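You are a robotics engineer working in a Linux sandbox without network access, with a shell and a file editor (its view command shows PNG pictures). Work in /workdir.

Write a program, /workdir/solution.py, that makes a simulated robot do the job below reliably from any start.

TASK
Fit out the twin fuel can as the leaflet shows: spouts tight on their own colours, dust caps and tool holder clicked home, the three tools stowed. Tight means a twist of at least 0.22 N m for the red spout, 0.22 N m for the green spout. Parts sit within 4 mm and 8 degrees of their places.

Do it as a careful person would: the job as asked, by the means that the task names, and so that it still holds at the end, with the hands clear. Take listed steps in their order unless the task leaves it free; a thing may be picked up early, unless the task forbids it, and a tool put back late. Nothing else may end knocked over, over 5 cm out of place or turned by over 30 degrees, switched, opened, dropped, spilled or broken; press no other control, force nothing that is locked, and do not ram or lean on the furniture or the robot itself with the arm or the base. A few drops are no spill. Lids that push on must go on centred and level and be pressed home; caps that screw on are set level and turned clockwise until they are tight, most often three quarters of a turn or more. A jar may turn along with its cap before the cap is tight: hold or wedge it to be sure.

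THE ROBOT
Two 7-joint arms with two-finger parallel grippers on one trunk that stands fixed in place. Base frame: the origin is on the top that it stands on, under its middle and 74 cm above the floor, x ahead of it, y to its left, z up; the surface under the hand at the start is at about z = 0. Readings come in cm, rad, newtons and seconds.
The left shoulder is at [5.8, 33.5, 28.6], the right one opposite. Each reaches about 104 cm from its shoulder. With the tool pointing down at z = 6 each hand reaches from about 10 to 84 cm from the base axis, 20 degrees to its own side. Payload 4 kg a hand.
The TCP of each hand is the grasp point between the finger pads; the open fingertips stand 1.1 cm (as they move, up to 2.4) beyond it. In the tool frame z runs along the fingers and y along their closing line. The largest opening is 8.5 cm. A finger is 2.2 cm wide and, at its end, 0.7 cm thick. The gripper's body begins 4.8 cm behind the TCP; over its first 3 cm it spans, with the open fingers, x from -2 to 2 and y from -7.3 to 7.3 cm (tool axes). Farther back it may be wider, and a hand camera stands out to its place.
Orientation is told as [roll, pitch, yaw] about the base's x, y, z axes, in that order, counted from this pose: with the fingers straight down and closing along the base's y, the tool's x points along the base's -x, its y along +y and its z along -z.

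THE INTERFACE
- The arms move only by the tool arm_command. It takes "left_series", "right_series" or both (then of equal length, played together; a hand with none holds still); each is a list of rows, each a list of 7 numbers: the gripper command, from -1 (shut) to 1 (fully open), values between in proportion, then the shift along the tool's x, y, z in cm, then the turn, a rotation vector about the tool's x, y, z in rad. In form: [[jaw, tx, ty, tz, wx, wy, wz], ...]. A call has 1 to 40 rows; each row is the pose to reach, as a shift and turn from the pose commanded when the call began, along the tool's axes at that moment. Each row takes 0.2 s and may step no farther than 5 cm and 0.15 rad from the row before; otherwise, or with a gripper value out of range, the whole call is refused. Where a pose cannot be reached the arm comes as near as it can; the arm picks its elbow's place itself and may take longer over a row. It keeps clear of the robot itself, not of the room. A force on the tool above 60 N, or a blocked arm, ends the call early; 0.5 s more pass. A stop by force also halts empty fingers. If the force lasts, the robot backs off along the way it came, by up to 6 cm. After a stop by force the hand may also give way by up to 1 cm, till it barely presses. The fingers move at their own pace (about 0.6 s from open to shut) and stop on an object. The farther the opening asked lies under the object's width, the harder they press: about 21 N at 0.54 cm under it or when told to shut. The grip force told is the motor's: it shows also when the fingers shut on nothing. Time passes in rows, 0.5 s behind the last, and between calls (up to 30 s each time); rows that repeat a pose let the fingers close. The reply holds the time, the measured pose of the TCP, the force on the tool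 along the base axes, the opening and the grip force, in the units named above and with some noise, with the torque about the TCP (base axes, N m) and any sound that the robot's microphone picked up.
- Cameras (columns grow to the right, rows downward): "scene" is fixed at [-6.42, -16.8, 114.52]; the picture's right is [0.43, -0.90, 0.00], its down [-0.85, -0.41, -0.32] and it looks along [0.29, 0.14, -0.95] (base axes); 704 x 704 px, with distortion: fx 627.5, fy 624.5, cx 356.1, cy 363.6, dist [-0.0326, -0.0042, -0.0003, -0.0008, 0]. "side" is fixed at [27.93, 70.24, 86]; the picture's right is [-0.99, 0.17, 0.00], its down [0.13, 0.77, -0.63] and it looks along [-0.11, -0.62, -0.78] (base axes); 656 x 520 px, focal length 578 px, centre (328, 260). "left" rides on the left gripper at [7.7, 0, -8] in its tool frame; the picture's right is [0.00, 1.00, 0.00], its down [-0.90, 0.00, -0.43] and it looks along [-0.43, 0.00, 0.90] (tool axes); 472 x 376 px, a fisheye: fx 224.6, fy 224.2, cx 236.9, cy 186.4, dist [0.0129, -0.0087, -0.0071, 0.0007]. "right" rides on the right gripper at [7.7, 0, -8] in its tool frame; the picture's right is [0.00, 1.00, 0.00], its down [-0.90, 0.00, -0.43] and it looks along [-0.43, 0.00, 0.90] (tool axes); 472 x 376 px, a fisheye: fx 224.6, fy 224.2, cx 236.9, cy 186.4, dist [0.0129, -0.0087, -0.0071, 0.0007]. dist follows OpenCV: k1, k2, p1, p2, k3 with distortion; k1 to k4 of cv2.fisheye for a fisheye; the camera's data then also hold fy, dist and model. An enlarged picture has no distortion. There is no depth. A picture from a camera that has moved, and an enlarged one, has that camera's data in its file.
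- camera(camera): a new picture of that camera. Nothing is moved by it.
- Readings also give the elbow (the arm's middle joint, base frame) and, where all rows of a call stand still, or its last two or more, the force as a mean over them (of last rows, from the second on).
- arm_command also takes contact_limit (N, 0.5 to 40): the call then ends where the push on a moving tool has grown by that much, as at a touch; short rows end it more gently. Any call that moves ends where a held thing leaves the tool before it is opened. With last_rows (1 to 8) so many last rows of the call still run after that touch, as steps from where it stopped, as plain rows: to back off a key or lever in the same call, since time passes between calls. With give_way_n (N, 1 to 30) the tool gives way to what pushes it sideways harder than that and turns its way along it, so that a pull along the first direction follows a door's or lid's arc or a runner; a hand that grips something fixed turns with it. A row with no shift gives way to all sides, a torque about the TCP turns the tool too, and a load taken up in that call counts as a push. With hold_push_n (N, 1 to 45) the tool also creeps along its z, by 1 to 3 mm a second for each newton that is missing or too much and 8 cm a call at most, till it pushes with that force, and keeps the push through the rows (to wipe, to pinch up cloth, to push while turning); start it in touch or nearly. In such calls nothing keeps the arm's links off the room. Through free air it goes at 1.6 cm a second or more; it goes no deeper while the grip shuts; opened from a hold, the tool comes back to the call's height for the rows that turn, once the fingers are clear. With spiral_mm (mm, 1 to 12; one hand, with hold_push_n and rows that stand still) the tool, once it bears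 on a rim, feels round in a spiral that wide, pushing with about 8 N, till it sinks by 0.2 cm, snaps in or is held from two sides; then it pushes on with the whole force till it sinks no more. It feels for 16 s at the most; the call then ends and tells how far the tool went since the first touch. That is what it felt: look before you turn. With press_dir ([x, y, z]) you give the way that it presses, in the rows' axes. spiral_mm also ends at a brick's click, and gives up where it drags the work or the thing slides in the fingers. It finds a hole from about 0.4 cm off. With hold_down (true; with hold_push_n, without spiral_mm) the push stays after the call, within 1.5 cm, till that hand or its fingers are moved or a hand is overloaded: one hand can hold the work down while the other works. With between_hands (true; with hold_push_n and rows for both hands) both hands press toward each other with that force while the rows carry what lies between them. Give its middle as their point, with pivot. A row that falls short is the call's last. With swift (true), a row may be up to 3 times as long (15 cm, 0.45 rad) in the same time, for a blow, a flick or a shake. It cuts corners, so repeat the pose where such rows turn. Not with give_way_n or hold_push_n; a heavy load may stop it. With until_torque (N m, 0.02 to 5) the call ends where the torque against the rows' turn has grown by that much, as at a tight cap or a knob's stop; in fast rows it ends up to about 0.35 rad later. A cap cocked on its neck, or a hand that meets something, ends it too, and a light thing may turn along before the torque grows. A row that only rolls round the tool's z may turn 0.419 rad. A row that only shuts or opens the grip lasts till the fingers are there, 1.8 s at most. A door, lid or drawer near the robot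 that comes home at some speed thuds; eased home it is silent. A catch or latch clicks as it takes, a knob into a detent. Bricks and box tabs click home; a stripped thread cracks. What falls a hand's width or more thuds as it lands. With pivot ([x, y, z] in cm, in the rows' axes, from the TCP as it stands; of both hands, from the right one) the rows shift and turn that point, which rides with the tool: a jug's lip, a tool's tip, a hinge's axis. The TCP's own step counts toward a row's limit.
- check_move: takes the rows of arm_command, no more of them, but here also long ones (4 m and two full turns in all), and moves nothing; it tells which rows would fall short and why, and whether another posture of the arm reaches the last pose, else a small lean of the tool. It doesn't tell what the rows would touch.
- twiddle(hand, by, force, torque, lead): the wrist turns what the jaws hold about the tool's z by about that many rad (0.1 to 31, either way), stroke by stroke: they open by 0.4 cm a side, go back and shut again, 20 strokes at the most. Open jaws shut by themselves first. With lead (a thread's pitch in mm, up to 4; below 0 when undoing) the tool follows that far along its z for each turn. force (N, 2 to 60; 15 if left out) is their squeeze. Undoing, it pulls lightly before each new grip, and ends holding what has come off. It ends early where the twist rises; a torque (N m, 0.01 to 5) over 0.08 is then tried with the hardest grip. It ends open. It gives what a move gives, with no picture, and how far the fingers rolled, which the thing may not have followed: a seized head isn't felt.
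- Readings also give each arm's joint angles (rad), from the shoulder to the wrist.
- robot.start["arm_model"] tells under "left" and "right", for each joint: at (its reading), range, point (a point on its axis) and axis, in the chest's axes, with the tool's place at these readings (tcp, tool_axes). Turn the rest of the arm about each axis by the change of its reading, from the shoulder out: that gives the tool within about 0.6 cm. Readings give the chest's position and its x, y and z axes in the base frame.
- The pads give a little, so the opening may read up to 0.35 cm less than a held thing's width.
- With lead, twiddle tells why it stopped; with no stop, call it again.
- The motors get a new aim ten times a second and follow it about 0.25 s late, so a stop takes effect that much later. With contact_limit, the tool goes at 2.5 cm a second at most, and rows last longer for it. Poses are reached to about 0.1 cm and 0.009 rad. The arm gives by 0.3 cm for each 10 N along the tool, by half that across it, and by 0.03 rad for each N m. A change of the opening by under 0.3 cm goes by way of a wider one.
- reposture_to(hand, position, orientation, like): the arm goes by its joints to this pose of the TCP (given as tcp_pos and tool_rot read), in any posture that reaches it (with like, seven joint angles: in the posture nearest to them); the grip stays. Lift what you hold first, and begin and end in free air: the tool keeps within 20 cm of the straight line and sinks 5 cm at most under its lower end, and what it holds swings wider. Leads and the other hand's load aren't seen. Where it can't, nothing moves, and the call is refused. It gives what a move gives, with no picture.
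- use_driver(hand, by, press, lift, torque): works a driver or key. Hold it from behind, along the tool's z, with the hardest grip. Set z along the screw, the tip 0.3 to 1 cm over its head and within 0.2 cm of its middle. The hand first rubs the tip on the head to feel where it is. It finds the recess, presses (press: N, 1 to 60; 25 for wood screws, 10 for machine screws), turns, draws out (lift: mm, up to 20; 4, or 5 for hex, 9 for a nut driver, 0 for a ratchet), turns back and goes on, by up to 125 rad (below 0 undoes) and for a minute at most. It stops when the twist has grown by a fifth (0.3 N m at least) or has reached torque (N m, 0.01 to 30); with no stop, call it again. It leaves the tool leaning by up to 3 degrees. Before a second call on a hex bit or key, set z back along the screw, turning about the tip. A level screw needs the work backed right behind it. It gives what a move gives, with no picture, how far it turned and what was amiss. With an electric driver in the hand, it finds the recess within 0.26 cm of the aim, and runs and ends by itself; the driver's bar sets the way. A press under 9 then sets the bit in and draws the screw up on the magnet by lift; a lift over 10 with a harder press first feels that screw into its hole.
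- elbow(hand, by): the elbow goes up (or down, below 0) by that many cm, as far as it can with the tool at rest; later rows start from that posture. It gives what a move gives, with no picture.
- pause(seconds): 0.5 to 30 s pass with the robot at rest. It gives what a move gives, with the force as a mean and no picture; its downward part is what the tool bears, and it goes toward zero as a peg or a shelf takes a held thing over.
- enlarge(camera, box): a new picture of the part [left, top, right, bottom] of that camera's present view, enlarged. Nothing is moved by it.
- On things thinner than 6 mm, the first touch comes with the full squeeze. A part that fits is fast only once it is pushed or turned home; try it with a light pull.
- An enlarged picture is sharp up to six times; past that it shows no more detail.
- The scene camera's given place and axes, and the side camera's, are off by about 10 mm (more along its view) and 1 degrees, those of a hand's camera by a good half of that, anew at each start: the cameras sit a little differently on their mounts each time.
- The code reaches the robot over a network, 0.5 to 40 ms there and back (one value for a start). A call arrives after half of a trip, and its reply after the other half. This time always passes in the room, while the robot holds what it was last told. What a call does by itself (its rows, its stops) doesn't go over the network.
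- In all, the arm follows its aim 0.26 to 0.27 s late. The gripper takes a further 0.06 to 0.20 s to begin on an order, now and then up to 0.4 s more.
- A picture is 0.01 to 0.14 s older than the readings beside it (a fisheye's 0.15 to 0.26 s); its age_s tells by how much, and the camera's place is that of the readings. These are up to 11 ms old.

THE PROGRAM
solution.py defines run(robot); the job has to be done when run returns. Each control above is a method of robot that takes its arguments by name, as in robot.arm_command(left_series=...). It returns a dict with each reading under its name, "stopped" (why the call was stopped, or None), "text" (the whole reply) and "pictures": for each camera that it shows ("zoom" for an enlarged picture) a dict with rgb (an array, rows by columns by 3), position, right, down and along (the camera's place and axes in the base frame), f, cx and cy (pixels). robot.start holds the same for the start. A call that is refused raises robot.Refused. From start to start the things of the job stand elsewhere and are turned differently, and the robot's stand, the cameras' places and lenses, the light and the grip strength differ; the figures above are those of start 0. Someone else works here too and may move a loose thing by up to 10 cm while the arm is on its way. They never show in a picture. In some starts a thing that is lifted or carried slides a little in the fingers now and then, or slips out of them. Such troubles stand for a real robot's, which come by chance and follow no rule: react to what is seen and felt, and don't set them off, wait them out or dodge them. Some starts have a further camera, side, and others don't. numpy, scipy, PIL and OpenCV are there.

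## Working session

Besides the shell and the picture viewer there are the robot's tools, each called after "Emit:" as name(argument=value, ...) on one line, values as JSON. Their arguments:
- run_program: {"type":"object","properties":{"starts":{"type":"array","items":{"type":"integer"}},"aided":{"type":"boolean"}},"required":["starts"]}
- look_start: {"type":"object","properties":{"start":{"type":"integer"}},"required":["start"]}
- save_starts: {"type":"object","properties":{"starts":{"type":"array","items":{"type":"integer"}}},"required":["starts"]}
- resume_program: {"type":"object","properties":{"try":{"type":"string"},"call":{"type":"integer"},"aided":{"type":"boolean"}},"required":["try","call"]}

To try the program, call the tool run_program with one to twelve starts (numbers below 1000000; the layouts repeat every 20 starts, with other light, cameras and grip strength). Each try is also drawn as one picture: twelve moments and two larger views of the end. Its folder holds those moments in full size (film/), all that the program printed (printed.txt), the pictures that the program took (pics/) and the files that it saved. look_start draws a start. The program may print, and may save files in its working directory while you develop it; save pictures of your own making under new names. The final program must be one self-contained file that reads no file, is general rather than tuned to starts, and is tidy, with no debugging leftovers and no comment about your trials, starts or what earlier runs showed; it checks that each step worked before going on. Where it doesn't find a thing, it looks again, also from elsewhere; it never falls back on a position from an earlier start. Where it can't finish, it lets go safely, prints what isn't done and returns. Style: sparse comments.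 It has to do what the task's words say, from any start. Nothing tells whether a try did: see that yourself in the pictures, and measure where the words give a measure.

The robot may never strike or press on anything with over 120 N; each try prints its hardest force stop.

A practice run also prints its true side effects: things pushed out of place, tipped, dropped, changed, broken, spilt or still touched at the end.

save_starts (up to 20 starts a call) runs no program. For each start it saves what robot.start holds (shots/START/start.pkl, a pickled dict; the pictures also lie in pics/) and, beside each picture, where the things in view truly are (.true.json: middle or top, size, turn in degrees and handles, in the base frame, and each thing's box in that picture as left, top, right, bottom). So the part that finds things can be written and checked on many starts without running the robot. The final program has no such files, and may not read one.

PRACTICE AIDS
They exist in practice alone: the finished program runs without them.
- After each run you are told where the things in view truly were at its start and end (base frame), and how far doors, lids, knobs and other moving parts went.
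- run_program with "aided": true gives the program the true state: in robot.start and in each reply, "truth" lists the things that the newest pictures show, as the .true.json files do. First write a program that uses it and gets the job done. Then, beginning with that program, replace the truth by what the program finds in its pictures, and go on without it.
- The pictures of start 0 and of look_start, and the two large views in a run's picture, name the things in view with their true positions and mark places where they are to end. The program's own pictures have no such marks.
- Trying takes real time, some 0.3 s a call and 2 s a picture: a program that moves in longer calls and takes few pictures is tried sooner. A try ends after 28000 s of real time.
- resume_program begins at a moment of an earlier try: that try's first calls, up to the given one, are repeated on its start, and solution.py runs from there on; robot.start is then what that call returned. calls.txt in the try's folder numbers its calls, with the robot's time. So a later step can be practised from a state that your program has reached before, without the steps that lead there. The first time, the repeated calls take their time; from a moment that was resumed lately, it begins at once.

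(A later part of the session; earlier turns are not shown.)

```bash
cd /workdir && cat src/50_hands.py src/60_plans.py
```

```text
# ---------------------------------------------------------------- hands

class Hand:
    """One arm with its gripper and camera."""

    def __init__(self, robot, room, name, side):
        self.robot, self.room, self.name, self.side = robot, room, name, side
        self.other = None
        self.jaw = 1.0
        self.held = self.hold = self.width = None
        self.heard = 0
        self.lens = Lens(robot.start["pictures"][name])
        self.random = np.random.default_rng(0)
        self.read(robot.start)
        self.lens.nominal = inv(self.pose) @ camera_pose(robot.start["pictures"][name])

    def read(self, reply):
        key = self.name + "_"
        self.pose = shift(*reply[key + "tcp_pos"])
        self.pose[:3, :3] = Rotation.from_euler("xyz", reply[key + "tool_rot"]).as_matrix()
        self.pose = self.pose @ DOWN
        self.joints = np.array(reply[key + "joint angles"], float)
        self.gap = reply[key + "finger_gap"]
        self.force = np.array(reply.get(key + "mean force", reply[key + "contact_force"]), float)
        self.torque = np.array(reply[key + "torque"], float)

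    def call(self, control, **arguments):
        try:
            reply = getattr(self.robot, control)(**arguments)
        except self.robot.Refused as refusal:
            raise Refusal(f"{control} was refused: {refusal}") from None
        self.read(reply)
        self.other.read(reply)
        self.heard += any(sound in reply["text"].partition("heard:")[2] for sound in ("click", "snap"))
        for hand in (self, self.other):
            if hand.held and hand.gap < min(0.3, 0.5 * hand.width):
                thing, hand.held = hand.held, None
                thing.last_place = hand.pose[:3, 3]
                raise Slipped(f"the {thing.name} left the fingers")
        return reply

    def held_pose(self):
        return self.pose @ self.hold

    def rest(self, seconds=0.5):
        return self.call("pause", seconds=seconds)

    def send(self, steps, **options):
        rows = [[self.jaw, *map(float, step)] for step in steps]
        return self.call("arm_command", **{self.name + "_series": rows}, **options)

    def move(self, goal, pace=1.5, **options):
        """Goes straight to the pose, pace cm a row. Tells why it stopped, if it did."""
        while True:
            way = vector_of(inv(self.pose) @ goal)
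            count = int(max(norm(way[:3]) / pace, norm(way[3:]) / 0.09)) + 1
            shares = np.arange(1, min(count, 40) + 1)[:, None] / count
            reply = self.send(shares * way, **options)
            if "out of reach" in reply["text"]:
                raise Trouble(f"the {self.name} arm fell short")
            if reply["stopped"] or count <= 40:
                return reply["stopped"]

    def glide(self, goal, pace=1.5):
        """A straight move through free air."""
        stopped = self.move(goal, pace)
        if stopped:
            raise Trouble(f"the {self.name} hand was stopped: {stopped}")

    def rise(self, height, pace=1.0):
        self.glide(shift(z=height) @ self.pose, pace)

    def settle(self, goal, point=(0, 0, 0), within=0.03):
        """Takes up the joints' play until a point of the tool is where the goal has it."""
        point = shift(*point)
        for gain in (1.0, 0.8, 0.7, 0.6, 0.5):
            error = vector_of(inv(self.pose @ point) @ goal @ point)
            if norm(error[:3]) < within and norm(error[3:]) < within / 4:
                return
            self.glide(self.pose @ point @ motion(gain * error) @ inv(point))

    def open(self, gap):
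        self.jaw = float(np.clip(2 * gap / OPEN - 1, -1, 1))
        self.held = None
        self.send(np.zeros((1, 6)))

    def shut(self):
        self.jaw = -1.0
        self.send(np.zeros((1, 6)))

    def balls(self):
        upper, fore, _ = arm_balls(self.side, self.joints)
        return np.vstack([upper, fore, self.tool_balls(self.pose)])

    def tool_balls(self, poses):
        balls = gripper_balls(max(self.gap, 0.0))
        if self.held:
            balls = np.vstack([balls, placed(self.hold, self.held.shape.balls())])
        return placed(poses, balls)

    def link_clearance(self, joints):
        """Room left round the arm's links, and between them and the gripper."""
        upper, fore, tool = arm_balls(self.side, joints)
        own = gap_between(upper, placed(tool, gripper_balls(OPEN)[::2]))
        return np.minimum(own, self.room.clearance(np.concatenate([upper, fore], -2)))

    def clearance(self, joints):
        upper, fore, tool = arm_balls(self.side, joints)
        balls = self.tool_balls(tool)
        whole = np.concatenate([upper, fore, balls], -2)
        return np.minimum.reduce([self.room.clearance(whole, floor=TRAVEL_FLOOR),
                                  gap_between(upper, balls), gap_between(whole, self.other.balls())])

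    def best_postures(self, *stages, fixed=None):
        """For each series of poses, the posture at its first pose that suits all, and its cost."""
        joints = [postures(self.side, poses) for poses in stages]
        cost = np.max([strain(self.side, q) for q in joints], 0)
        for a, b in zip(joints, joints[1:]):
            cost[np.abs(a - b).max(-1) > 1.2] = np.inf
        cost += 0.08 * np.abs(joints[0] - self.joints).max(-1)
        rows = np.arange(len(cost))[:, None]
        best = np.argsort(cost, 1)[:, :6]
        cost, joints = cost[rows, best], [q[rows, best] for q in joints]
        for q in joints:
            good = np.isfinite(cost)
            if good.any():
                free = self.link_clearance(q[good])
                if fixed is not None:
                    links = np.concatenate(arm_balls(self.side, q[good])[:2], -2)
                    free = np.minimum(free, gap_between(links, fixed))
                cost[good] += np.where(free > 0.5, 0.05 * (4 - free) ** 2, np.inf)
        return joints[0][rows[:, 0], cost.argmin(1)], cost.min(1)

    def route(self, goal, margin=2.0):
        """Joint angles to pass through so that the arm keeps clear of everything."""
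        start = self.joints
        ends = np.array([start, goal])
        at_ends = self.clearance(ends) - 0.15

        def clear(joints):
            away = np.abs(joints[:, None] - ends).max(-1)
            return self.clearance(joints) >= np.minimum((at_ends + 4 * away).min(1), margin)

        def joined(a, b):
            joints = np.linspace(a, b, int(np.abs(b - a).max() / 0.025) + 2)
            return clear(joints[::6]).all() and clear(joints).all()

        def length(*path):
            return sum(norm((b - a) * [2, 2, 1.5, 1.5, 1, 1, 0.5]) for a, b in zip(path, path[1:]))

        if joined(start, goal):
            return [goal]
        first, last = [], []
        for spread in (0.2, 0.3, 0.45, 0.6, 0.8, 1.0):
            shares = np.clip(self.random.uniform(-0.3, 1.3, (120, 1)), 0, 1)
            vias = start + shares * (goal - start) + self.random.normal(0, spread, (120, 7))
            vias = np.clip(vias, JOINT_LOW + 0.2, JOINT_HIGH - 0.2)
            for via in sorted(vias[clear(vias)], key=lambda q: length(start, q, goal))[:40]:
                leaves, arrives = joined(start, via), joined(via, goal)
                if leaves and arrives:
                    return [via, goal]
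                first += [via] * bool(leaves)
                last += [via] * bool(arrives)
            pairs = sorted(itertools.product(first, last), key=lambda p: length(start, *p, goal))
            for a, b in pairs[:40]:
                if joined(a, b):
                    return [a, b, goal]
        raise NoWay(f"no free way for the {self.name} arm")

    def swing(self, goal, splits=3):
        """One straight move of the joints, in parts where the tool would stray."""
        start = self.joints
        poses = forward(self.side, np.linspace(start, goal, 21))[2]
        path = poses[:, :3, 3]
        strays = norm(path - np.linspace(path[0], path[-1], 21), axis=1).max()
        sinks = min(path[0, 2], path[-1, 2]) - path[:, 2].min()
        if strays < 10 and sinks < 2.5:
            angles = Rotation.from_matrix((poses[-1] @ DOWN)[:3, :3]).as_euler("xyz")
            try:
                reply = self.call("reposture_to", hand=self.name, position=path[-1].tolist(),
                                  orientation=angles.tolist(), like=goal.tolist())
                if reply["stopped"]:
                    raise Trouble(f"the {self.name} arm was stopped: {reply['stopped']}")
                return np.abs(self.joints - goal).max() < 0.15
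            except Refusal:
                splits -= 1
        if splits < 0:
            for pose in poses[5::5]:
                self.glide(pose)
            return np.abs(self.joints - goal).max() < 0.4
        return self.swing((start + goal) / 2, splits) and self.swing(goal, splits)

    def travel(self, goal):
        """Goes by the joints to a posture, round whatever is in the way."""
        pose = forward(self.side, goal)[2]
        for _ in range(4):
            all(self.swing(joints) for joints in self.route(goal))
            if np.abs(self.pose - pose).max() < 0.5 and np.abs(self.joints - goal)[4:].max() < 1:
                return
        raise Trouble(f"the {self.name} arm does not take the posture asked for")

    def park(self):
        poses = shift(24, 56 * self.side, 42) @ turn("z", ring_of(8)) @ DOWN
        if norm(self.pose[:3, 3] - poses[0, :3, 3]) > 2:
            joints, cost = self.best_postures(poses)
            self.travel(joints[cost.argmin()])

    def picture(self, points):
        """An enlarged picture that holds these points."""
        pixels = self.lens.pixels(carry(inv(self.pose), points))
        width, height = self.lens.size
        low, high = np.clip([pixels.min(0), pixels.max(0)], 0, (width, height))
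        size = np.clip((high - low).max() + 16, 80, height)
        corner = np.clip((low + high - size) / 2, 0, (width - size, height - size))
        box = [int(value) for value in (*corner, *(corner + size))]
        picture = self.robot.enlarge(camera=self.name, box=box)["pictures"]["zoom"]
        robot_balls = np.vstack([placed(self.pose, np.vstack([finger_balls(self.gap), PALM_BALLS])),
                                 placed(self.other.pose, gripper_balls(self.other.gap)),
                                 *arm_balls(self.other.side, self.other.joints)[:2]])
        carried = {hand.held: hand.held_pose() for hand in (self, self.other) if hand.held}
        return View(picture, self.lens, robot_balls, carried)

    def viewpoints(self, target, eyes):
        """Postures that look at the target from each eye, past the fingers, and their costs."""
        ahead = (target - eyes) / norm(target - eyes, axis=1, keepdims=True)
        frames = (shift(*eyes.T) @ turn("z", np.arctan2(ahead[:, 1], ahead[:, 0]))
                  @ turn("y", np.arccos(ahead[:, 2])))
        tool = turn("z", ring_of(8)) @ turn("y", 0.12) @ shift(*-self.lens.pose()[:3, 3])
        poses = compose(frames, tool)
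        joints, cost = self.best_postures(poses)
        free = self.room.clearance(self.tool_balls(poses), floor=TRAVEL_FLOOR - 1)
        cost = np.where(free > 2.5, cost + 0.1 * (4 - free), np.inf).reshape(len(eyes), -1)
        best = np.arange(len(eyes)), cost.argmin(1)
        return joints.reshape(len(eyes), -1, 7)[best], cost[best]
# ---------------------------------------------------------------- grips

class Grip:
    """The tool's pose in a thing's frame, with the width between the pads."""

    def __init__(self, frame, width, lean, depth, cost=0.0):
        self.pose = frame @ turn("y", lean) @ DOWN @ shift(z=depth - fingertip(width))
        self.width, self.lean, self.cost = width, lean, cost


COLLAR_GRIP = Grip(shift(z=8.3), 2.5, 0.0, 3.1)
NUT_GRIPS = [Grip(shift(z=1.7), 4.9, a, 0.8, 4 + 0.5 * abs(a))
             for a in np.radians(span(135, 15)) if abs(a) > 0.7]


@functools.cache
def grips_of(shape):
    """Ways to hold a thing; lean 0 is from its top, along its axis."""
    slight = np.radians(span(45, 15))
    steep = np.radians(span(135, 15))
    both = (np.eye(4), turn("z", np.pi))
    if shape is CAN:
        return [Grip(shift(0, 2.1, 20.6) @ side, 2.0, a, 0.9, 3 * a * a) for side in both for a in slight]
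    if shape is RING:
        return [Grip(shift(z=0.3), 5.2, a, depth, 3 * a * a + 5 * (0.5 - depth))
                for depth in (0.5, 0.22) for a in slight]
    if shape is STRAINER:
        return ([Grip(shift(z=3.22), 3.8, a, 0.55, 3 * a * a) for a in np.radians(span(60, 15))]
                + [Grip(shift(z=3.22), 3.8, a, 0.9, 8) for a in steep if 1.1 < abs(a) < 1.9]
                + [Grip(shift(z=0.8), 2.6, np.pi + a, 0.8, 8) for a in slight])
    if shape is CAP:
        return [Grip(shift(z=1.3), 2.5, a, 0.9, 3 * a * a) for a in steep]
    if shape is SPOUT:
        leaning = [Grip(shift(z=8.3), 2.5, a, 1.6, 0.5 + 3 * a * a) for a in slight if a]
        return [COLLAR_GRIP, *leaning, *NUT_GRIPS]
    if shape is HOLDER:
        return [Grip(shift(x, 0, 8.8) @ side, 3.18, a, 0.9, 3 * a * a + 0.1 * abs(x))
                for x in (0, -3, 3) for side in both for a in np.radians(span(90, 15))]
    if shape is WEDGE:
        edgewise = [Grip(shift(z=z) @ side @ turn("z", np.pi / 2), 5.18, a, 0.7,
                         0.5 * np.cos(a) ** 2 + 0.1 * abs(z - 6))
                    for z in (6.0, 9.7) for side in both for a in steep]
        return edgewise + [Grip(shift(z=9.7) @ side, 2.2, a, 0.9, a * a)
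                           for side in both for a in slight]
    if shape is CRAYON:
        return [Grip(shift(z=z), 1.58, a, 0.75, 0.5 * np.sin(2 * a) ** 2 + 0.5 * (0.4 < a < 1.2))
                for z in (4.2, 5.2, 9.5) for a in steep]
    across = [Grip(shift(z=z) @ side @ turn("z", np.pi / 2), 0.8, a, 0.6, 0.5 * np.cos(a) ** 2)
              for z in (7.0, 8.5) for side in both for a in steep if 0.7 < abs(a) < 2.4]
    return across + [Grip(shift(-1.8, 0, SPANNER_HEAD) @ side, 2.2, a, 0.9, a * a)
                     for side in both for a in slight]


def spins_of(shape, pose):
    """Turns about its own axis that leave a thing as it is, as far as a grip can use them."""
    if not shape.round:
        return pose @ turn("z", ring_of(2 if shape is WEDGE else 1))
    if abs(pose[2, 2]) > 0.9:
        return pose @ turn("z", ring_of(24))
    level = np.arctan2(pose[2, 1], pose[2, 0])
    return pose @ turn("z", [level, level + np.pi])


class Reach:
    """How an arm comes down on a grip's pose: from the posture above it, with this opening."""

    def __init__(self, pose, height, joints, opening, cost):
        self.pose, self.height, self.joints = pose, height, joints
        self.opening, self.cost = opening, cost


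def reaches(hand, thing, frames, grips, openings, height, swings=(0.0,)):
    """For each grip the best way to it among the thing's frames, or None.

    swings are the turns about the thing's axis for which the grip needs room.
    """
    found = []
    for grip in grips:
        swung = frames @ turn("z", swings)[:, None] @ grip.pose
        poses = swung[0]
        cost, opening = np.full(len(poses), np.inf), np.zeros(len(poses))
        housing = hand.room.clearance(placed(swung, HOUSING_BALLS), horizon=2.0).min(0)
        good = np.flatnonzero(housing > 0.05)
        for number, extra in enumerate(openings if len(good) else ()):
            gap = min(grip.width + extra, OPEN)
            way = shift(z=np.r_[0, 0.7, 1.5, 3:height:2.0, height])[:, None] @ poses[good]
            free = hand.room.clearance(placed(way, gripper_balls(gap)), [thing], 1.0)
            shut = hand.room.clearance(placed(swung[:, good], finger_balls(grip.width)), [thing], 1.0)
            value = 0.3 * number + 3 * (1 - free[1:].min(0)) ** 2 + 0.1 * (2 - housing[good]) ** 2
            value[np.minimum(free.min(0), shut.min(0)) < 0.04] = np.inf
            better = value < cost[good]
            cost[good[better]], opening[good[better]] = value[better], gap
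        good = np.flatnonzero(np.isfinite(cost))
        found.append(None)
        if len(good):
            joints, strained = hand.best_postures(shift(z=height) @ poses[good], *swung[:, good])
            total = cost[good] + strained
            best = total.argmin()
            if np.isfinite(total[best]):
                found[-1] = Reach(poses[good[best]], height, joints[best], opening[good[best]], total[best])
    return found


BACK = shift(z=-7)


def passable(shape, given, taken):
    """Poses of the second grip that leave room for the first hand's fingers."""
    poses = (turn("z", ring_of(4)) if shape.round else np.eye(4)[None]) @ taken.pose
    ways = shift(z=-np.array([0, 1.5, 3, 5]))
    leaving = placed(given.pose @ ways, gripper_balls(given.width + 2)).reshape(-1, 4)
    holding = placed(given.pose, gripper_balls(given.width))
    coming = placed(poses[:, None] @ ways, gripper_balls(taken.width + 2))
    free = np.minimum(gap_between(coming, holding).min(1),
                      gap_between(placed(poses, gripper_balls(taken.width)), leaving))
    return poses[free > 1.0]


def meeting(giver, taker, given, takes):
    """Where two hands can pass a thing: their postures and the second hand's grip pose."""
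    places = shift(*np.array([(36, 0, 40), (44, 0, 44), (38, 12, 40), (38, -12, 40)]).T)
    spins = turn("z", ring_of(8))
    tips = np.vstack([turn("y", [0.03]), compose(spins, turn("y", [0.76, 1.54]))])
    frames = compose(places, tips, spins) @ shift(*-takes[0, :3, 3])

    def side(hand, poses, stages):
        joints, cost = hand.best_postures(*(poses @ stage for stage in stages))
        free = hand.room.clearance(placed(poses, gripper_balls(OPEN)), horizon=8.0)
        return joints, np.where(free > 4, cost + 0.03 * (8 - free) ** 2, np.inf)

    giving, giving_cost = side(giver, frames @ given, (np.eye(4), BACK))
    usable = np.argsort(giving_cost)[:min(200, np.isfinite(giving_cost).sum())]
    if not len(usable):
        return None
    frame, take = grid(usable, np.arange(len(takes))).T
    taking, cost = side(taker, frames[frame] @ takes[take], (BACK, np.eye(4)))
    cost += giving_cost[frame]
    for best in np.argsort(cost)[:min(40, np.isfinite(cost).sum())]:
        pair = ((giver, giving[frame[best]]), (taker, taking[best]))
        links = [np.vstack(arm_balls(hand.side, joints)[:2]) for hand, joints in pair]
        tools = [placed(forward(hand.side, joints)[2], HOUSING_BALLS) for hand, joints in pair]
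        if min(gap_between(links[0], np.vstack([links[1], tools[1]])),
               gap_between(links[1], tools[0])) > 8:
            return pair[0][1], pair[1][1], takes[take[best]]
    return None
```

```bash
cd /workdir && cat src/65_scout.py
```

```text
# ---------------------------------------------------------------- scouting

STATIONS = [(42, -22), (28, -32), (14, -12), (30, -4), (28, 12), (14, 24), (30, 40), (48, 30), (46, 4)]
MORE_STATIONS = [(50, -10), (14, -40), (44, -40), (22, -20), (8, 8), (36, 24), (16, 46), (52, 16), (46, 44)]
LEVEL = np.array([2, 2, 1e-3, 1e-4, 1e-4, 0.3])
FACING = turn("z", -np.pi / 2)


def rests_of(shape):
    """Poses in which a thing may rest on the table, the usual one first."""
    tips = {STRAINER: (0, 77, 180), SPOUT: (0, 90, 102), CAP: (0, 90, 180), HOLDER: (0, 90, -90, 180),
            WEDGE: (84,), CRAYON: (90,), SPANNER: (90, -90)}.get(shape, (0,))
    turns = list(turn("x", np.radians(tips)))
    turns += list(turn("y", np.radians({HOLDER: (90, -90), WEDGE: (90,)}.get(shape, ()))))
    poses = [each @ shift(*-shape.middle) for each in turns]
    return [shift(z=-carry(pose, shape.outline)[:, 2].min()) @ pose for pose in poses]


def searches_for(thing):
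    """For each way of resting, the cues for the hull and the poses to try."""
    shape, colour = thing.shape, thing.colour
    if shape is CAN:
        tops = [(name, Shape([block(x, (-6.7, 6.7), (14.8, 15.6), 1.3)])) for name, x in HALVES.items()]
        return [(tops, turn("z", ring_of(48)))]
    if shape in (BLUE_TRAY, TOOL_TRAY):
        floor = Shape([block(*zip(shape.low[:2], shape.high[:2]), (0.4, 1))])
        return [([(colour, floor), ("edges", shape)], turn("z", span(0.5, 0.04)) @ FACING)]
    searches = []
    for rest in rests_of(shape):
        usual, cues = not searches, [(colour, shape), ("edges", shape)]
        if shape in (SPOUT, CAP):
            cues = cues[:1]
        elif shape is STRAINER and usual:
            cues[0] = colour, Shape([post(1.9, (2.9, 3.6))])
        elif shape is HOLDER and usual:
            cues[0] = colour, Shape([block((-2.7, 2.7), (-1.1, 1.1), (9.2, 9.8)),
                                     post(0.75, (9.2, 9.8), -4.5), post(1.1, (9.2, 9.8), 4.5)])
        lifts = {RING: (0.2, 1.2), WEDGE: (0.5,), CRAYON: (0.8,), SPANNER: (0.5,)}.get(shape, (0.2,))
        count = 1 if shape.round and abs(rest[2, 2]) > 0.99 else int(4 * norm(shape.high - shape.low))
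        searches.append((cues, compose(shift(z=lifts), turn("z", ring_of(count))) @ rest))
    return searches


def twins_of(shape):
    """Half turns after which a thing looks much the same from afar."""
    frames = {HOLDER: [np.eye(4)], CRAYON: [turn("x", np.pi / 2)], CAP: [turn("x", np.pi / 2)],
              WEDGE: turn("x", np.radians([85, 95]))}.get(shape, ())
    return [shift(*shape.middle) @ frame @ turn("z", np.pi) @ inv(frame) @ shift(*-shape.middle)
            for frame in frames]


def merit(shape, fit):
    """A fit's support, less where it leaves the thing leaning in the air or upside down."""
    tilt = tilt_of(fit.pose)
    leaning = min(abs(tilt - tilt_of(rest)) for rest in (np.eye(4), *rests_of(shape)))
    return fit.support - np.clip(leaning - 0.07, 0, 0.2) - 0.06 * (tilt > 2.9)


def round_about(centre, reach):
    return centre + reach * BALL


def eyes_round(target, distance, slants):
    way, slant = grid(ring_of(12), slants).T
    return target + distance * np.c_[np.sin(slant) * np.cos(way), np.sin(slant) * np.sin(way),
                                     np.cos(slant)]


class Scout:
    """Finds and measures things with the hands' cameras."""

    def __init__(self, room, left, right):
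        self.room, self.left, self.right = room, left, right

    def hands_for(self, place):
        return (self.left, self.right) if place[1] > 0 else (self.right, self.left)

    def stand(self, hand, target, eyes, costs=0.0):
        """Brings the hand's camera to the best of the eyes; tells which, or None."""
        joints, cost = hand.viewpoints(target, eyes)
        cost = cost + costs
        for best in np.argsort(cost)[:min(3, np.isfinite(cost).sum())]:
            hand.other.park()
            try:
                hand.travel(joints[best])
            except NoWay:
                continue
            hand.rest()
            return eyes[best]
        return None

    def wide_views(self, stations):
        views = []
        for x, y in stations:
            target = np.array([x + 2.0, y, 0])
            eyes = np.array([(x + dx, y + dy, 50.0) for dx, dy in grid([0, -5, 5], [0, -5, 5])])
            for hand in self.hands_for(target):
                if self.stand(hand, target, eyes, 0.4 * norm(eyes - eyes[0], axis=1)) is not None:
                    views.append(hand.picture(circle(31, 0, *target[:2], step=12)[:, :3]))
                    break
        return views

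    def calibrate(self, hand, can, far_views):
        """Finds how the hand's camera sits, from the can seen from several sides."""
        target = can.pose[:3, 3] + [0, 0, 17]
        wide, close, taken = [], [], []
        for distance, slants in ((33, (0.1, 0.3)), *[(24, (0.35, 0.55))] * 3):
            eyes = eyes_round(target, distance, slants)
            crowded = sum(np.exp(-norm(eyes - eye, axis=1) / 8) * 6 for eye in taken)
            eye = self.stand(hand, target, eyes, crowded)
            if eye is not None:
                taken.append(eye)
                wide.append(hand.picture(carry(can.pose, grid([-14, 14], [-8, 8], [16]))))
                close += [hand.picture(carry(can.pose, round_about([x, 0, 18], 4.8)))
                          for x in NECK_X.values()]
        if len(wide) < 2:
            raise Trouble(f"the {hand.name} camera gets no view of the can")
        pose = can.pose
        for reach, step in ((2.8, 0.4), (0.8, 0.2)):
            near = nudges(can.middle(pose), reach, step, span(0.3 * step, 0.075 * step),
                          span(3 * step, 1.5 * step)) @ pose
            hints = [favourite(self.room, can, [view], near, step) for view in wide]
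            pose = Fit(self.room, can, wide, pose, pose, LEVEL, None, 1.5 * step, hand.lens, hints).pose
        views = wide + close + [view for view in far_views if view.lens is hand.lens]
        for reach in (0.3, 0.15):
            fit = Fit(self.room, can, views, pose, pose, LEVEL, None, reach, hand.lens)
            pose = fit.pose
        if fit.support < 0.7:
            hand.lens.error = np.zeros(6)
            raise Trouble(f"the {hand.name} camera's views of the can do not agree")
        can.put(pose)

    def find_furniture(self, wall, leaflet, views):
        target = np.array([66.0, 12, 20])
        if self.stand(self.left, target, grid([40, 36], [12], [50])) is not None:
            views = views + [self.left.picture(target + grid([-6, 6], [-14, 14], [-18, 14]))]
        masks = [view.open_pixels(self.known()) for view in views]

        def best_of(shape, places, step):
            poses = shift(*places.T) @ FACING
            return poses[sum(edge_scores(view, shape.fixed_edges[::2], poses, step, mask)
                             for view, mask in zip(views, masks)).argmax()]

        pose = best_of(LEAFLET, grid(56 + span(16, 0.5), span(60, 0.5)), 0.6)
        leaflet.put(self.refit(leaflet, views, pose, 0.5).pose)
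        wall.put(best_of(WALL, grid(leaflet.pose[0, 3] + np.arange(8, 24, 0.2), [0]), 0.25))

    def known(self):
        """The things that hide what lies behind them."""
        return [thing for thing in self.room.placed()
                if thing.shape not in (UNSEEN, WALL, BLUE_TRAY, TOOL_TRAY)]

    def refit(self, thing, views, pose, reach):
        """Fits a resting thing that is within reach of the pose."""
        upright = abs(pose[2, 2]) > 0.99
        large = thing.shape in (CAN, LEAFLET, BLUE_TRAY, TOOL_TRAY)
        step = max(0.15, reach / 8)
        turns = (0.0,) if thing.shape.round and upright else span(0.6 * step, 0.15 * step)
        lifts = (0.0,) if large else span(0.75 if len(views) > 1 and reach > 1 else 0.25, 0.25)
        near = nudges(thing.middle(pose), reach, step, turns, lifts)
        pose = favourite(self.room, thing, views, near @ pose, step)
        tilt = 0.01 if upright else 0.06
        spread = LEVEL if large else [1, 1, 0.4, tilt, tilt, 0.2]
        return Fit(self.room, thing, views, pose, shift(*thing.middle(pose)), spread)

    def coloured(self, thing, pose, views):
        """Whether a thing that differs from another only by its colour shows it."""
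        if thing.shape not in (SPOUT, CAP):
            return True
        points = carry(pose, line((0, 0, 0), (0, 0, 0.7 * thing.shape.high[2]))[:, :3])
        return max(sample(view.tint(thing.colour), view.pixels(points)[None]).mean()
                   for view in views) > 0.4

    def identify(self, thing, views, fallen=False):
        """Looks for the thing all over the views."""
        hull = Hull(views, self.known())
        searches = searches_for(thing)
        best, found = 0.0, None
        for cues, poses in searches if fallen else searches[:1]:
            candidates = hull.candidates(cues, poses, 3)
            for score, pose in candidates:
                if score < max(0.2, 0.8 * candidates[0][0]):
                    break
                if thing.shape is CAN:
                    thing.put(pose)
                    return True
                fit = self.refit(thing, views, pose, 0.6)
                if fit.support > 0.6 and score * fit.support ** 2 > best:
                    best, found = score * fit.support ** 2, fit.pose
        thing.put(found)
        return found is not None

    def seek(self, thing):
        """Looks for a thing that is not where it was: near there first, then everywhere."""
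        thing.put(None)
        rounds = [STATIONS, MORE_STATIONS]
        if thing.last_place is not None:
            centre = np.clip(thing.last_place[:2], (18, -40), (44, 40))
            rounds.insert(0, centre + [(-10, -10), (8, -10), (8, 10), (-10, 10)])
        for stations in rounds:
            views = self.wide_views(stations)
            if views and self.identify(thing, views, True) and self.inspect(thing):
                return
            thing.put(None)
        raise Trouble(f"the {thing.name} is nowhere to be seen")

    def close_views(self, thing, hands=None):
        target = thing.middle()
        size = norm(thing.shape.high - thing.shape.low) / 2
        eyes = eyes_round(target, 22 + 0.7 * size, (0.15, 0.35, 0.6))
        top = carry(thing.pose, thing.shape.middle + 0.6 * (thing.shape.corners - thing.shape.middle))
        others = {other: other.pose for other in self.room.placed([thing, *thing.riders])
                  if other.shape is not UNSEEN}
        costs = np.array([6 * (1 - in_sight(top, eye, others).mean()) for eye in eyes])
        costs += 3 * np.maximum(0.5 - np.array([angle_between(eye - target, (0, 0, 1)) for eye in eyes]), 0)
        views = []
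        for hand in hands or self.hands_for(target):
            while len(views) < 2:
                eye = self.stand(hand, target, eyes, costs)
                if eye is None:
                    break
                costs += 6 * np.exp(-norm(eyes - eye, axis=1) / 10)
                views.append(self.picture_of(hand, thing, thing.pose, 1.5))
        return views

    def picture_of(self, hand, thing, pose, margin):
        shape = thing.shape
        return hand.picture(carry(pose, grid(*zip(shape.low - margin, shape.high + margin))))

    def confirm(self, thing, views, reach, twins=()):
        """Measures a thing that is within reach of where it is thought to be."""
        fit = self.refit(thing, views, thing.pose, reach)
        fits = [self.refit(thing, views, fit.pose @ twin, 0.45) for twin in twins]
        fit = max([fit, *fits], key=lambda each: merit(thing.shape, each))
        if fit.support < 0.6 or not self.coloured(thing, fit.pose, views):
            return False
        thing.put(fit.pose)
        return True

    def inspect(self, thing):
        """Looks closely from two sides; tells whether the thing is there."""
        views = self.close_views(thing)
        reach = 2.4 if thing.shape is CAN else 1.2
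        return bool(views) and self.confirm(thing, views, reach, twins_of(thing.shape))

    def feel(self, hand):
        """Measures how the held thing sits in the fingers."""
        thing, pose = hand.held, hand.held_pose()
        views = [self.picture_of(hand, thing, pose, 0.7)]
        if thing.shape.high[2] > 5:
            views.append(hand.picture(carry(pose, round_about([0, 0, 1], 3.5))))
        pads = hand.pose @ shift(z=1)
        x, z, lean = grid(span(1.2, 0.15), span(1.2, 0.15), span(0.25, 0.05)).T
        slid = pads @ shift(x, 0, z) @ turn("y", lean) @ inv(pads) @ pose
        spread = [0.4, 0.05, 0.4, 0.012, 0.1, 0.012]
        fits = [Fit(self.room, thing, views, pose, pads, spread, guess)
                for guess in (pose, favourite(self.room, thing, views, slid, 0.15))]
        fit = fits[int(fits[1].support > fits[0].support + 0.05)]
        if fit.support < 0.5:
            raise Trouble(f"the {thing.name} is not seen in the fingers")
        hand.hold = inv(hand.pose) @ fit.pose
```

```bash
cd /workdir && sed -n 1,330p src/70_job.py
```

```text
# ---------------------------------------------------------------- the job

LIFT = 12.0
LOOK_HEIGHT = 4.5
SCREW_PUSH = 8
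TWIST_AIM, TWIST_ENOUGH = 0.42, 0.31
TIGHTENING = 0.42
CAN_LEEWAY = 4.2


class Step:
    """A part, its seat on the can, and how far above the seat the two first meet."""

    def __init__(self, thing, seat, entry):
        self.thing, self.seat, self.entry = thing, seat, entry
        self.attempts = 0
        self.brought = self.fast = False


class Job:
    def __init__(self, robot):
        self.room = room = Room()
        self.hands = Hand(robot, room, "left", 1), Hand(robot, room, "right", -1)
        self.hands[0].other, self.hands[1].other = self.hands[::-1]
        self.scout = Scout(room, *self.hands)
        self.unseen = room.add("unseen things", UNSEEN, None, np.eye(4))
        self.wall, self.leaflet = room.add("wall", WALL), room.add("leaflet", LEAFLET)
        self.can = room.add("can", CAN)
        self.can_home = None
        self.trays = [room.add("blue tray", BLUE_TRAY, "blue"), room.add("tool tray", TOOL_TRAY, "beige")]
        self.steps = []
        for name, shape, colour, height, entry in (
                ("sealing ring", RING, "black", 16.75, 2.45),
                ("strainer", STRAINER, "white", 16.38, 2.85),
                ("spout", SPOUT, None, 17.4, 2.6),
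                ("dust cap", CAP, None, 25.85, 1.55)):
            for side, x in NECK_X.items():
                thing = room.add(f"{name} of the {side} side", shape, colour or side)
                self.steps.append(Step(thing, shift(x, 0, height), entry))
        for name, shape, colour, seat, entry in (
                ("tool holder", HOLDER, "black", shift(), 6.7),
                ("wedge", WEDGE, "orange", shift(0, 0, 3.0), 6.8),
                ("crayon", CRAYON, "blue", shift(4.5, 0, 3.05), 6.75),
                ("spanner", SPANNER, "black", shift(-4.5, 0, 0.65), 9.15)):
            self.steps.append(Step(room.add(name, shape, colour), HOLDER_SEAT @ seat, entry))

    def run(self):
        try:
            self.persist(self.survey)
            for step in self.steps:
                self.persist(self.install, step)
        except Trouble as trouble:
            print("Giving up:", trouble)
        for hand in self.hands:
            try:
                self.withdraw(hand)
                if hand.held:
                    self.set_down(hand, next(step for step in self.steps if step.thing is hand.held))
                hand.park()
            except Trouble as trouble:
                print(f"The {hand.name} hand is not clear:", trouble)
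        missing = [step.thing.name for step in self.steps if step.thing.seat is None]
        print("Not fitted: " + ", ".join(missing) if missing else "The can is fitted out.")

    def persist(self, action, *arguments, tries=8):
        for remaining in reversed(range(tries)):
            try:
                for hand in self.hands:
                    self.withdraw(hand)
                return action(*arguments)
            except Trouble as trouble:
                if not remaining:
                    raise
                print("Trying again:", trouble)

    def withdraw(self, hand):
        """Straight up from among the things; empty fingers open first."""
        if not hand.held and hand.gap < 0.5:
            hand.open(3.0)
        lifts = np.arange(0, 16.0)
        free = self.room.clearance(hand.tool_balls(shift(z=lifts) @ hand.pose), floor=TRAVEL_FLOOR)
        height = lifts[np.argmax(np.minimum(free, 1.0))]
        if height:
            hand.rise(height)

    def survey(self):
        scout, views = self.scout, []
        for stations in (STATIONS, MORE_STATIONS):
            views += scout.wide_views(stations)
            if scout.identify(self.can, views):
                break
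        else:
            raise Trouble("the can is nowhere to be seen")
        for hand in self.hands:
            scout.calibrate(hand, self.can, views)
        self.can_home = self.can.middle()
        scout.find_furniture(self.wall, self.leaflet, views)
        things = self.trays + sorted((step.thing for step in self.steps),
                                     key=lambda thing: -np.prod(thing.shape.high - thing.shape.low))
        for thing in things:
            thing.put(None)
        missing = [thing for thing in things if not scout.identify(thing, views)]
        if missing:
            views += scout.wide_views(MORE_STATIONS)
            for thing in missing:
                scout.identify(thing, views)
        self.unseen.put(None)

    def install(self, step):
        """Takes the step up from wherever its part now is."""
        thing = step.thing
        step.attempts += 1
        if self.can.pose is None:
            self.scout.seek(self.can)
            self.can_home = self.can.middle()
            self.unseen.put(None)
        hand = next((hand for hand in self.hands if hand.held), None)
        if hand and step.attempts % 4 == 0:
            self.set_down(hand, step)
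            hand = None
        if not hand:
            self.locate(step)
        if hand or not self.mounted(step):
            hand = self.place(hand or self.fetch(step), step)
        if thing.shape is SPOUT and not step.fast:
            self.run_down(step)
            hand = self.tighten(step)
        if hand and not self.glance(hand, step):
            self.locate(step)
            if not self.sits(step, 0.5, 0.15):
                step.fast = False
                raise Trouble(f"the {thing.name} does not sit in its place")
        thing.seat = inv(self.can.pose) @ thing.pose
        self.can.riders.append(thing)

    # Looking

    def lose_can(self):
        self.can.put(None)
        self.unseen.put(shift(z=7))
        raise Trouble("the can is not where it was")

    def locate(self, step):
        """Makes sure of where the part is; one that was brought to its seat is looked for there."""
        thing = step.thing
        if step.brought:
            thing.put(None)
            if not self.scout.inspect(self.can):
                self.lose_can()
            thing.put(shift(z=0.3) @ self.can.pose @ step.seat)
        doubtful = step.attempts > 1 or step.brought or thing.shape in (HOLDER, WEDGE, CRAYON)
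        if thing.pose is None or doubtful and not self.scout.inspect(thing):
            step.brought = step.fast = False
            self.scout.seek(thing)

    def seat_near(self, step, pose):
        """The part's seat, turned as much like the pose as its shape allows."""
        seat = self.can.pose @ step.seat
        if step.thing.shape.round:
            return aligned(pose, seat)
        frames = spins_of(step.thing.shape, seat)
        return frames[(frames[:, :3, 0] @ pose[:3, 0]).argmax()]

    def sits(self, step, distance, angle, height=0.0):
        thing = step.thing
        seat = self.seat_near(step, thing.pose)
        off = thing.middle() - thing.middle(seat)
        off[2] -= np.clip(off[2], 0, height)
        return norm(off) < distance and norm(vector_of(inv(seat) @ thing.pose)[3:]) < angle

    def mounted(self, step):
        """Whether the part is on its seat as well as bringing it there again would make it."""
        if step.thing.shape is SPOUT:
            return self.sits(step, 0.7, 0.15, 1.0)
        return self.sits(step, 0.5, 0.15) and (step.fast or step.thing.shape not in (CAP, HOLDER))

    def can_views(self, hand, step):
        mouth = carry(self.can.pose @ step.seat, np.array([[0, 0, step.entry - 0.7]]))[0]
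        return [hand.picture(round_about(mouth, 4.5)), self.can_view(hand)]

    def can_view(self, hand):
        return hand.picture(carry(self.can.pose, grid([-14, 14], [-11, 7], [16])))

    def glance(self, hand, step):
        """Whether the hand that has just let go sees the part in its place."""
        thing = step.thing
        views = [self.scout.picture_of(hand, thing, thing.pose, 1.5), self.can_view(hand)]
        self.scout.confirm(self.can, views, 0.6)
        seat = self.seat_near(step, thing.pose)
        fit = Fit(self.room, thing, views, seat, shift(*thing.middle(seat)), np.repeat([0.25, 0.05], 3))
        thing.put(fit.pose)
        return fit.support > 0.65 and self.sits(step, 0.33, 0.11)

    # Planning

    def present_grip(self, hand):
        grip = Grip(np.eye(4), hand.width, 0.0, 0.0)
        grip.pose = inv(hand.hold)
        return grip

    def ways_in(self, hand, step, grips, slacks=(0.3,)):
        """How the hand can bring the part to within a slack of its seat with each of the grips."""
        frames = compose(shift(z=slacks), spins_of(step.thing.shape, self.can.pose @ step.seat))
        return reaches(hand, step.thing, frames, grips, (0.9,), step.entry + LOOK_HEIGHT)

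    def reachable(self, step):
        grips = [COLLAR_GRIP] if step.thing.shape is SPOUT else grips_of(step.thing.shape)
        return any(any(self.ways_in(hand, step, grips)) for hand in self.hands)

    def picks(self, thing, height, grips=None, swings=(0.0,)):
        """Hands, grips and reaches with which the thing can be picked up, the best first."""
        grips, frames = grips or grips_of(thing.shape), spins_of(thing.shape, thing.pose)
        picks = [(hand, grip, reach) for hand in self.hands for grip, reach in
                 zip(grips, reaches(hand, thing, frames, grips, (2.0, 1.1), height, swings)) if reach]
        return sorted(picks, key=lambda pick: pick[1].cost + pick[2].cost)

    def handover(self, giver, step, given, ways):
        """The cheapest grip with which the other hand can take the part, and their meeting."""
        options = [(grip.cost + way.cost + 2 * grip.lean ** 2, grip) for grip, way in ways.items() if way]
        for _, grip in sorted(options, key=lambda option: option[0])[:8]:
            takes = passable(step.thing.shape, given, grip)
            met = len(takes) and meeting(giver, giver.other, given.pose, takes)
            if met:
                return grip, met
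        return None

    def landing(self, hand, thing, grip, rests):
        """How the hand can set the thing down on a free spot, in the first of the rests that works."""
        spots = grid(np.arange(18, 56, 4.0), np.arange(-40, 46, 4.0), [0.0], [0.0])
        size = norm(thing.shape.high - thing.shape.low) / 2
        free = self.room.clearance(spots[:, None], [thing], size + 4, -np.inf) - size
        spots = spots[np.argsort(norm(spots[:, :2] - (38, 0), axis=1) / 10 - free)[:6], :3]
        for rest, slack in itertools.product(rests, (0.3, 0.8)):
            frames = compose(shift(*spots.T) @ shift(z=slack), turn("z", ring_of(12)),
                             spins_of(thing.shape, rest)[:2])
            reach, = reaches(hand, thing, frames, [grip], (1.1,), LIFT)
            if reach:
                return reach
        return None

    def choose(self, step):
        """The best pick: straight to the seat, else by the other hand, else by way of the table."""
        thing = step.thing
        grips, picks = grips_of(thing.shape), self.picks(thing, LIFT)
        ways = {hand: dict(zip(grips, self.ways_in(hand, step, grips))) for hand in self.hands}
        direct = {(hand, grip, reach): grip.cost + reach.cost + ways[hand][grip].cost
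                  for hand, grip, reach in picks if ways[hand][grip]}
        if min(direct.values(), default=np.inf) > 3.5:
            for hand, grip, reach in picks[:20]:
                if self.handover(hand, step, grip, ways[hand.other]):
                    return hand, grip, reach
        if direct:
            return min(direct, key=direct.get)
        for rest in rests_of(thing.shape):
            for hand, grip, reach in picks[:20]:
                if self.landing(hand, thing, grip, [rest]):
                    return hand, grip, reach
        raise Trouble(f"no hand can bring the {thing.name} to its place")

    # Picking up and setting down

    def fetch(self, step):
        thing = step.thing
        if not step.brought and not self.reachable(step):
            self.make_room(step)
        hand, grip, reach = self.choose(step)
        self.grasp(hand, thing, grip, reach)
        if step.brought and self.resists(hand):
            step.fast = thing.shape in (CAP, HOLDER)
            self.let_go(hand)
            raise Trouble(f"the {thing.name} does not come out of its seat")
        step.brought = step.fast = False
        hand.rise(reach.height)
        hand.rest()
        self.scout.feel(hand)
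        return hand

    def resists(self, hand):
        """Whether the held thing stays put under a light pull."""
        hand.rest()
        return bool(hand.move(shift(z=0.8) @ hand.pose, 0.08, contact_limit=3.5))

    def grasp(self, hand, thing, grip, reach):
        scout = self.scout
        planned, hold = thing.pose, inv(reach.pose) @ thing.pose
        hand.other.park()
        hand.open(reach.opening)
        hand.travel(reach.joints)
        views = []
        for height in (reach.height, 3.5):
            hand.glide(shift(z=height) @ thing.pose @ inv(hold))
            hand.rest()
            views.append(scout.picture_of(hand, thing, thing.pose, 1.5))
            if not (scout.confirm(thing, views[-1:], 1.2) and scout.confirm(thing, views, 0.15)):
                thing.put(None)
                raise Trouble(f"the {thing.name} is not where it was")
            if norm(thing.middle() - thing.middle(planned)) > 0.8:
                raise Trouble(f"the {thing.name} has moved")
        goal = thing.pose @ inv(hold)
        hand.settle(shift(z=3.5) @ goal, within=0.08)
        if hand.move(goal, 0.4, contact_limit=6) and hand.pose[2, 3] > goal[2, 3] + 0.2:
            raise Trouble(f"the fingers touched on the way to the {thing.name}")
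        hand.settle(goal)
        self.take(hand, thing, grip, thing.pose)

    def take(self, hand, thing, grip, pose):
        hold = inv(hand.pose) @ pose
        hand.shut()
        if abs(hand.gap - grip.width) > 0.25 + 0.05 * grip.width:
            hand.open(grip.width + 1.1)
            raise Trouble(f"the fingers missed the {thing.name}")
        centre = hold if thing.shape.round else hold @ grip.pose
        hand.held, hand.hold, hand.width = thing, shift(y=-centre[1, 3]) @ hold, hand.gap
        thing.put(None)

    def let_go(self, hand, height=7):
        thing, pose = hand.held, hand.held_pose()
        hand.open(hand.width + 1.0)
        thing.put(pose)
        hand.rise(height)
        hand.rest()

    def set_down(self, hand, step):
        thing = hand.held
        reach = self.landing(hand, thing, self.present_grip(hand), rests_of(thing.shape))
        if not reach:
            raise Trouble(f"there is no spot to set the {thing.name} down")
        step.brought = False
        hand.other.park()
        hand.travel(reach.joints)
```

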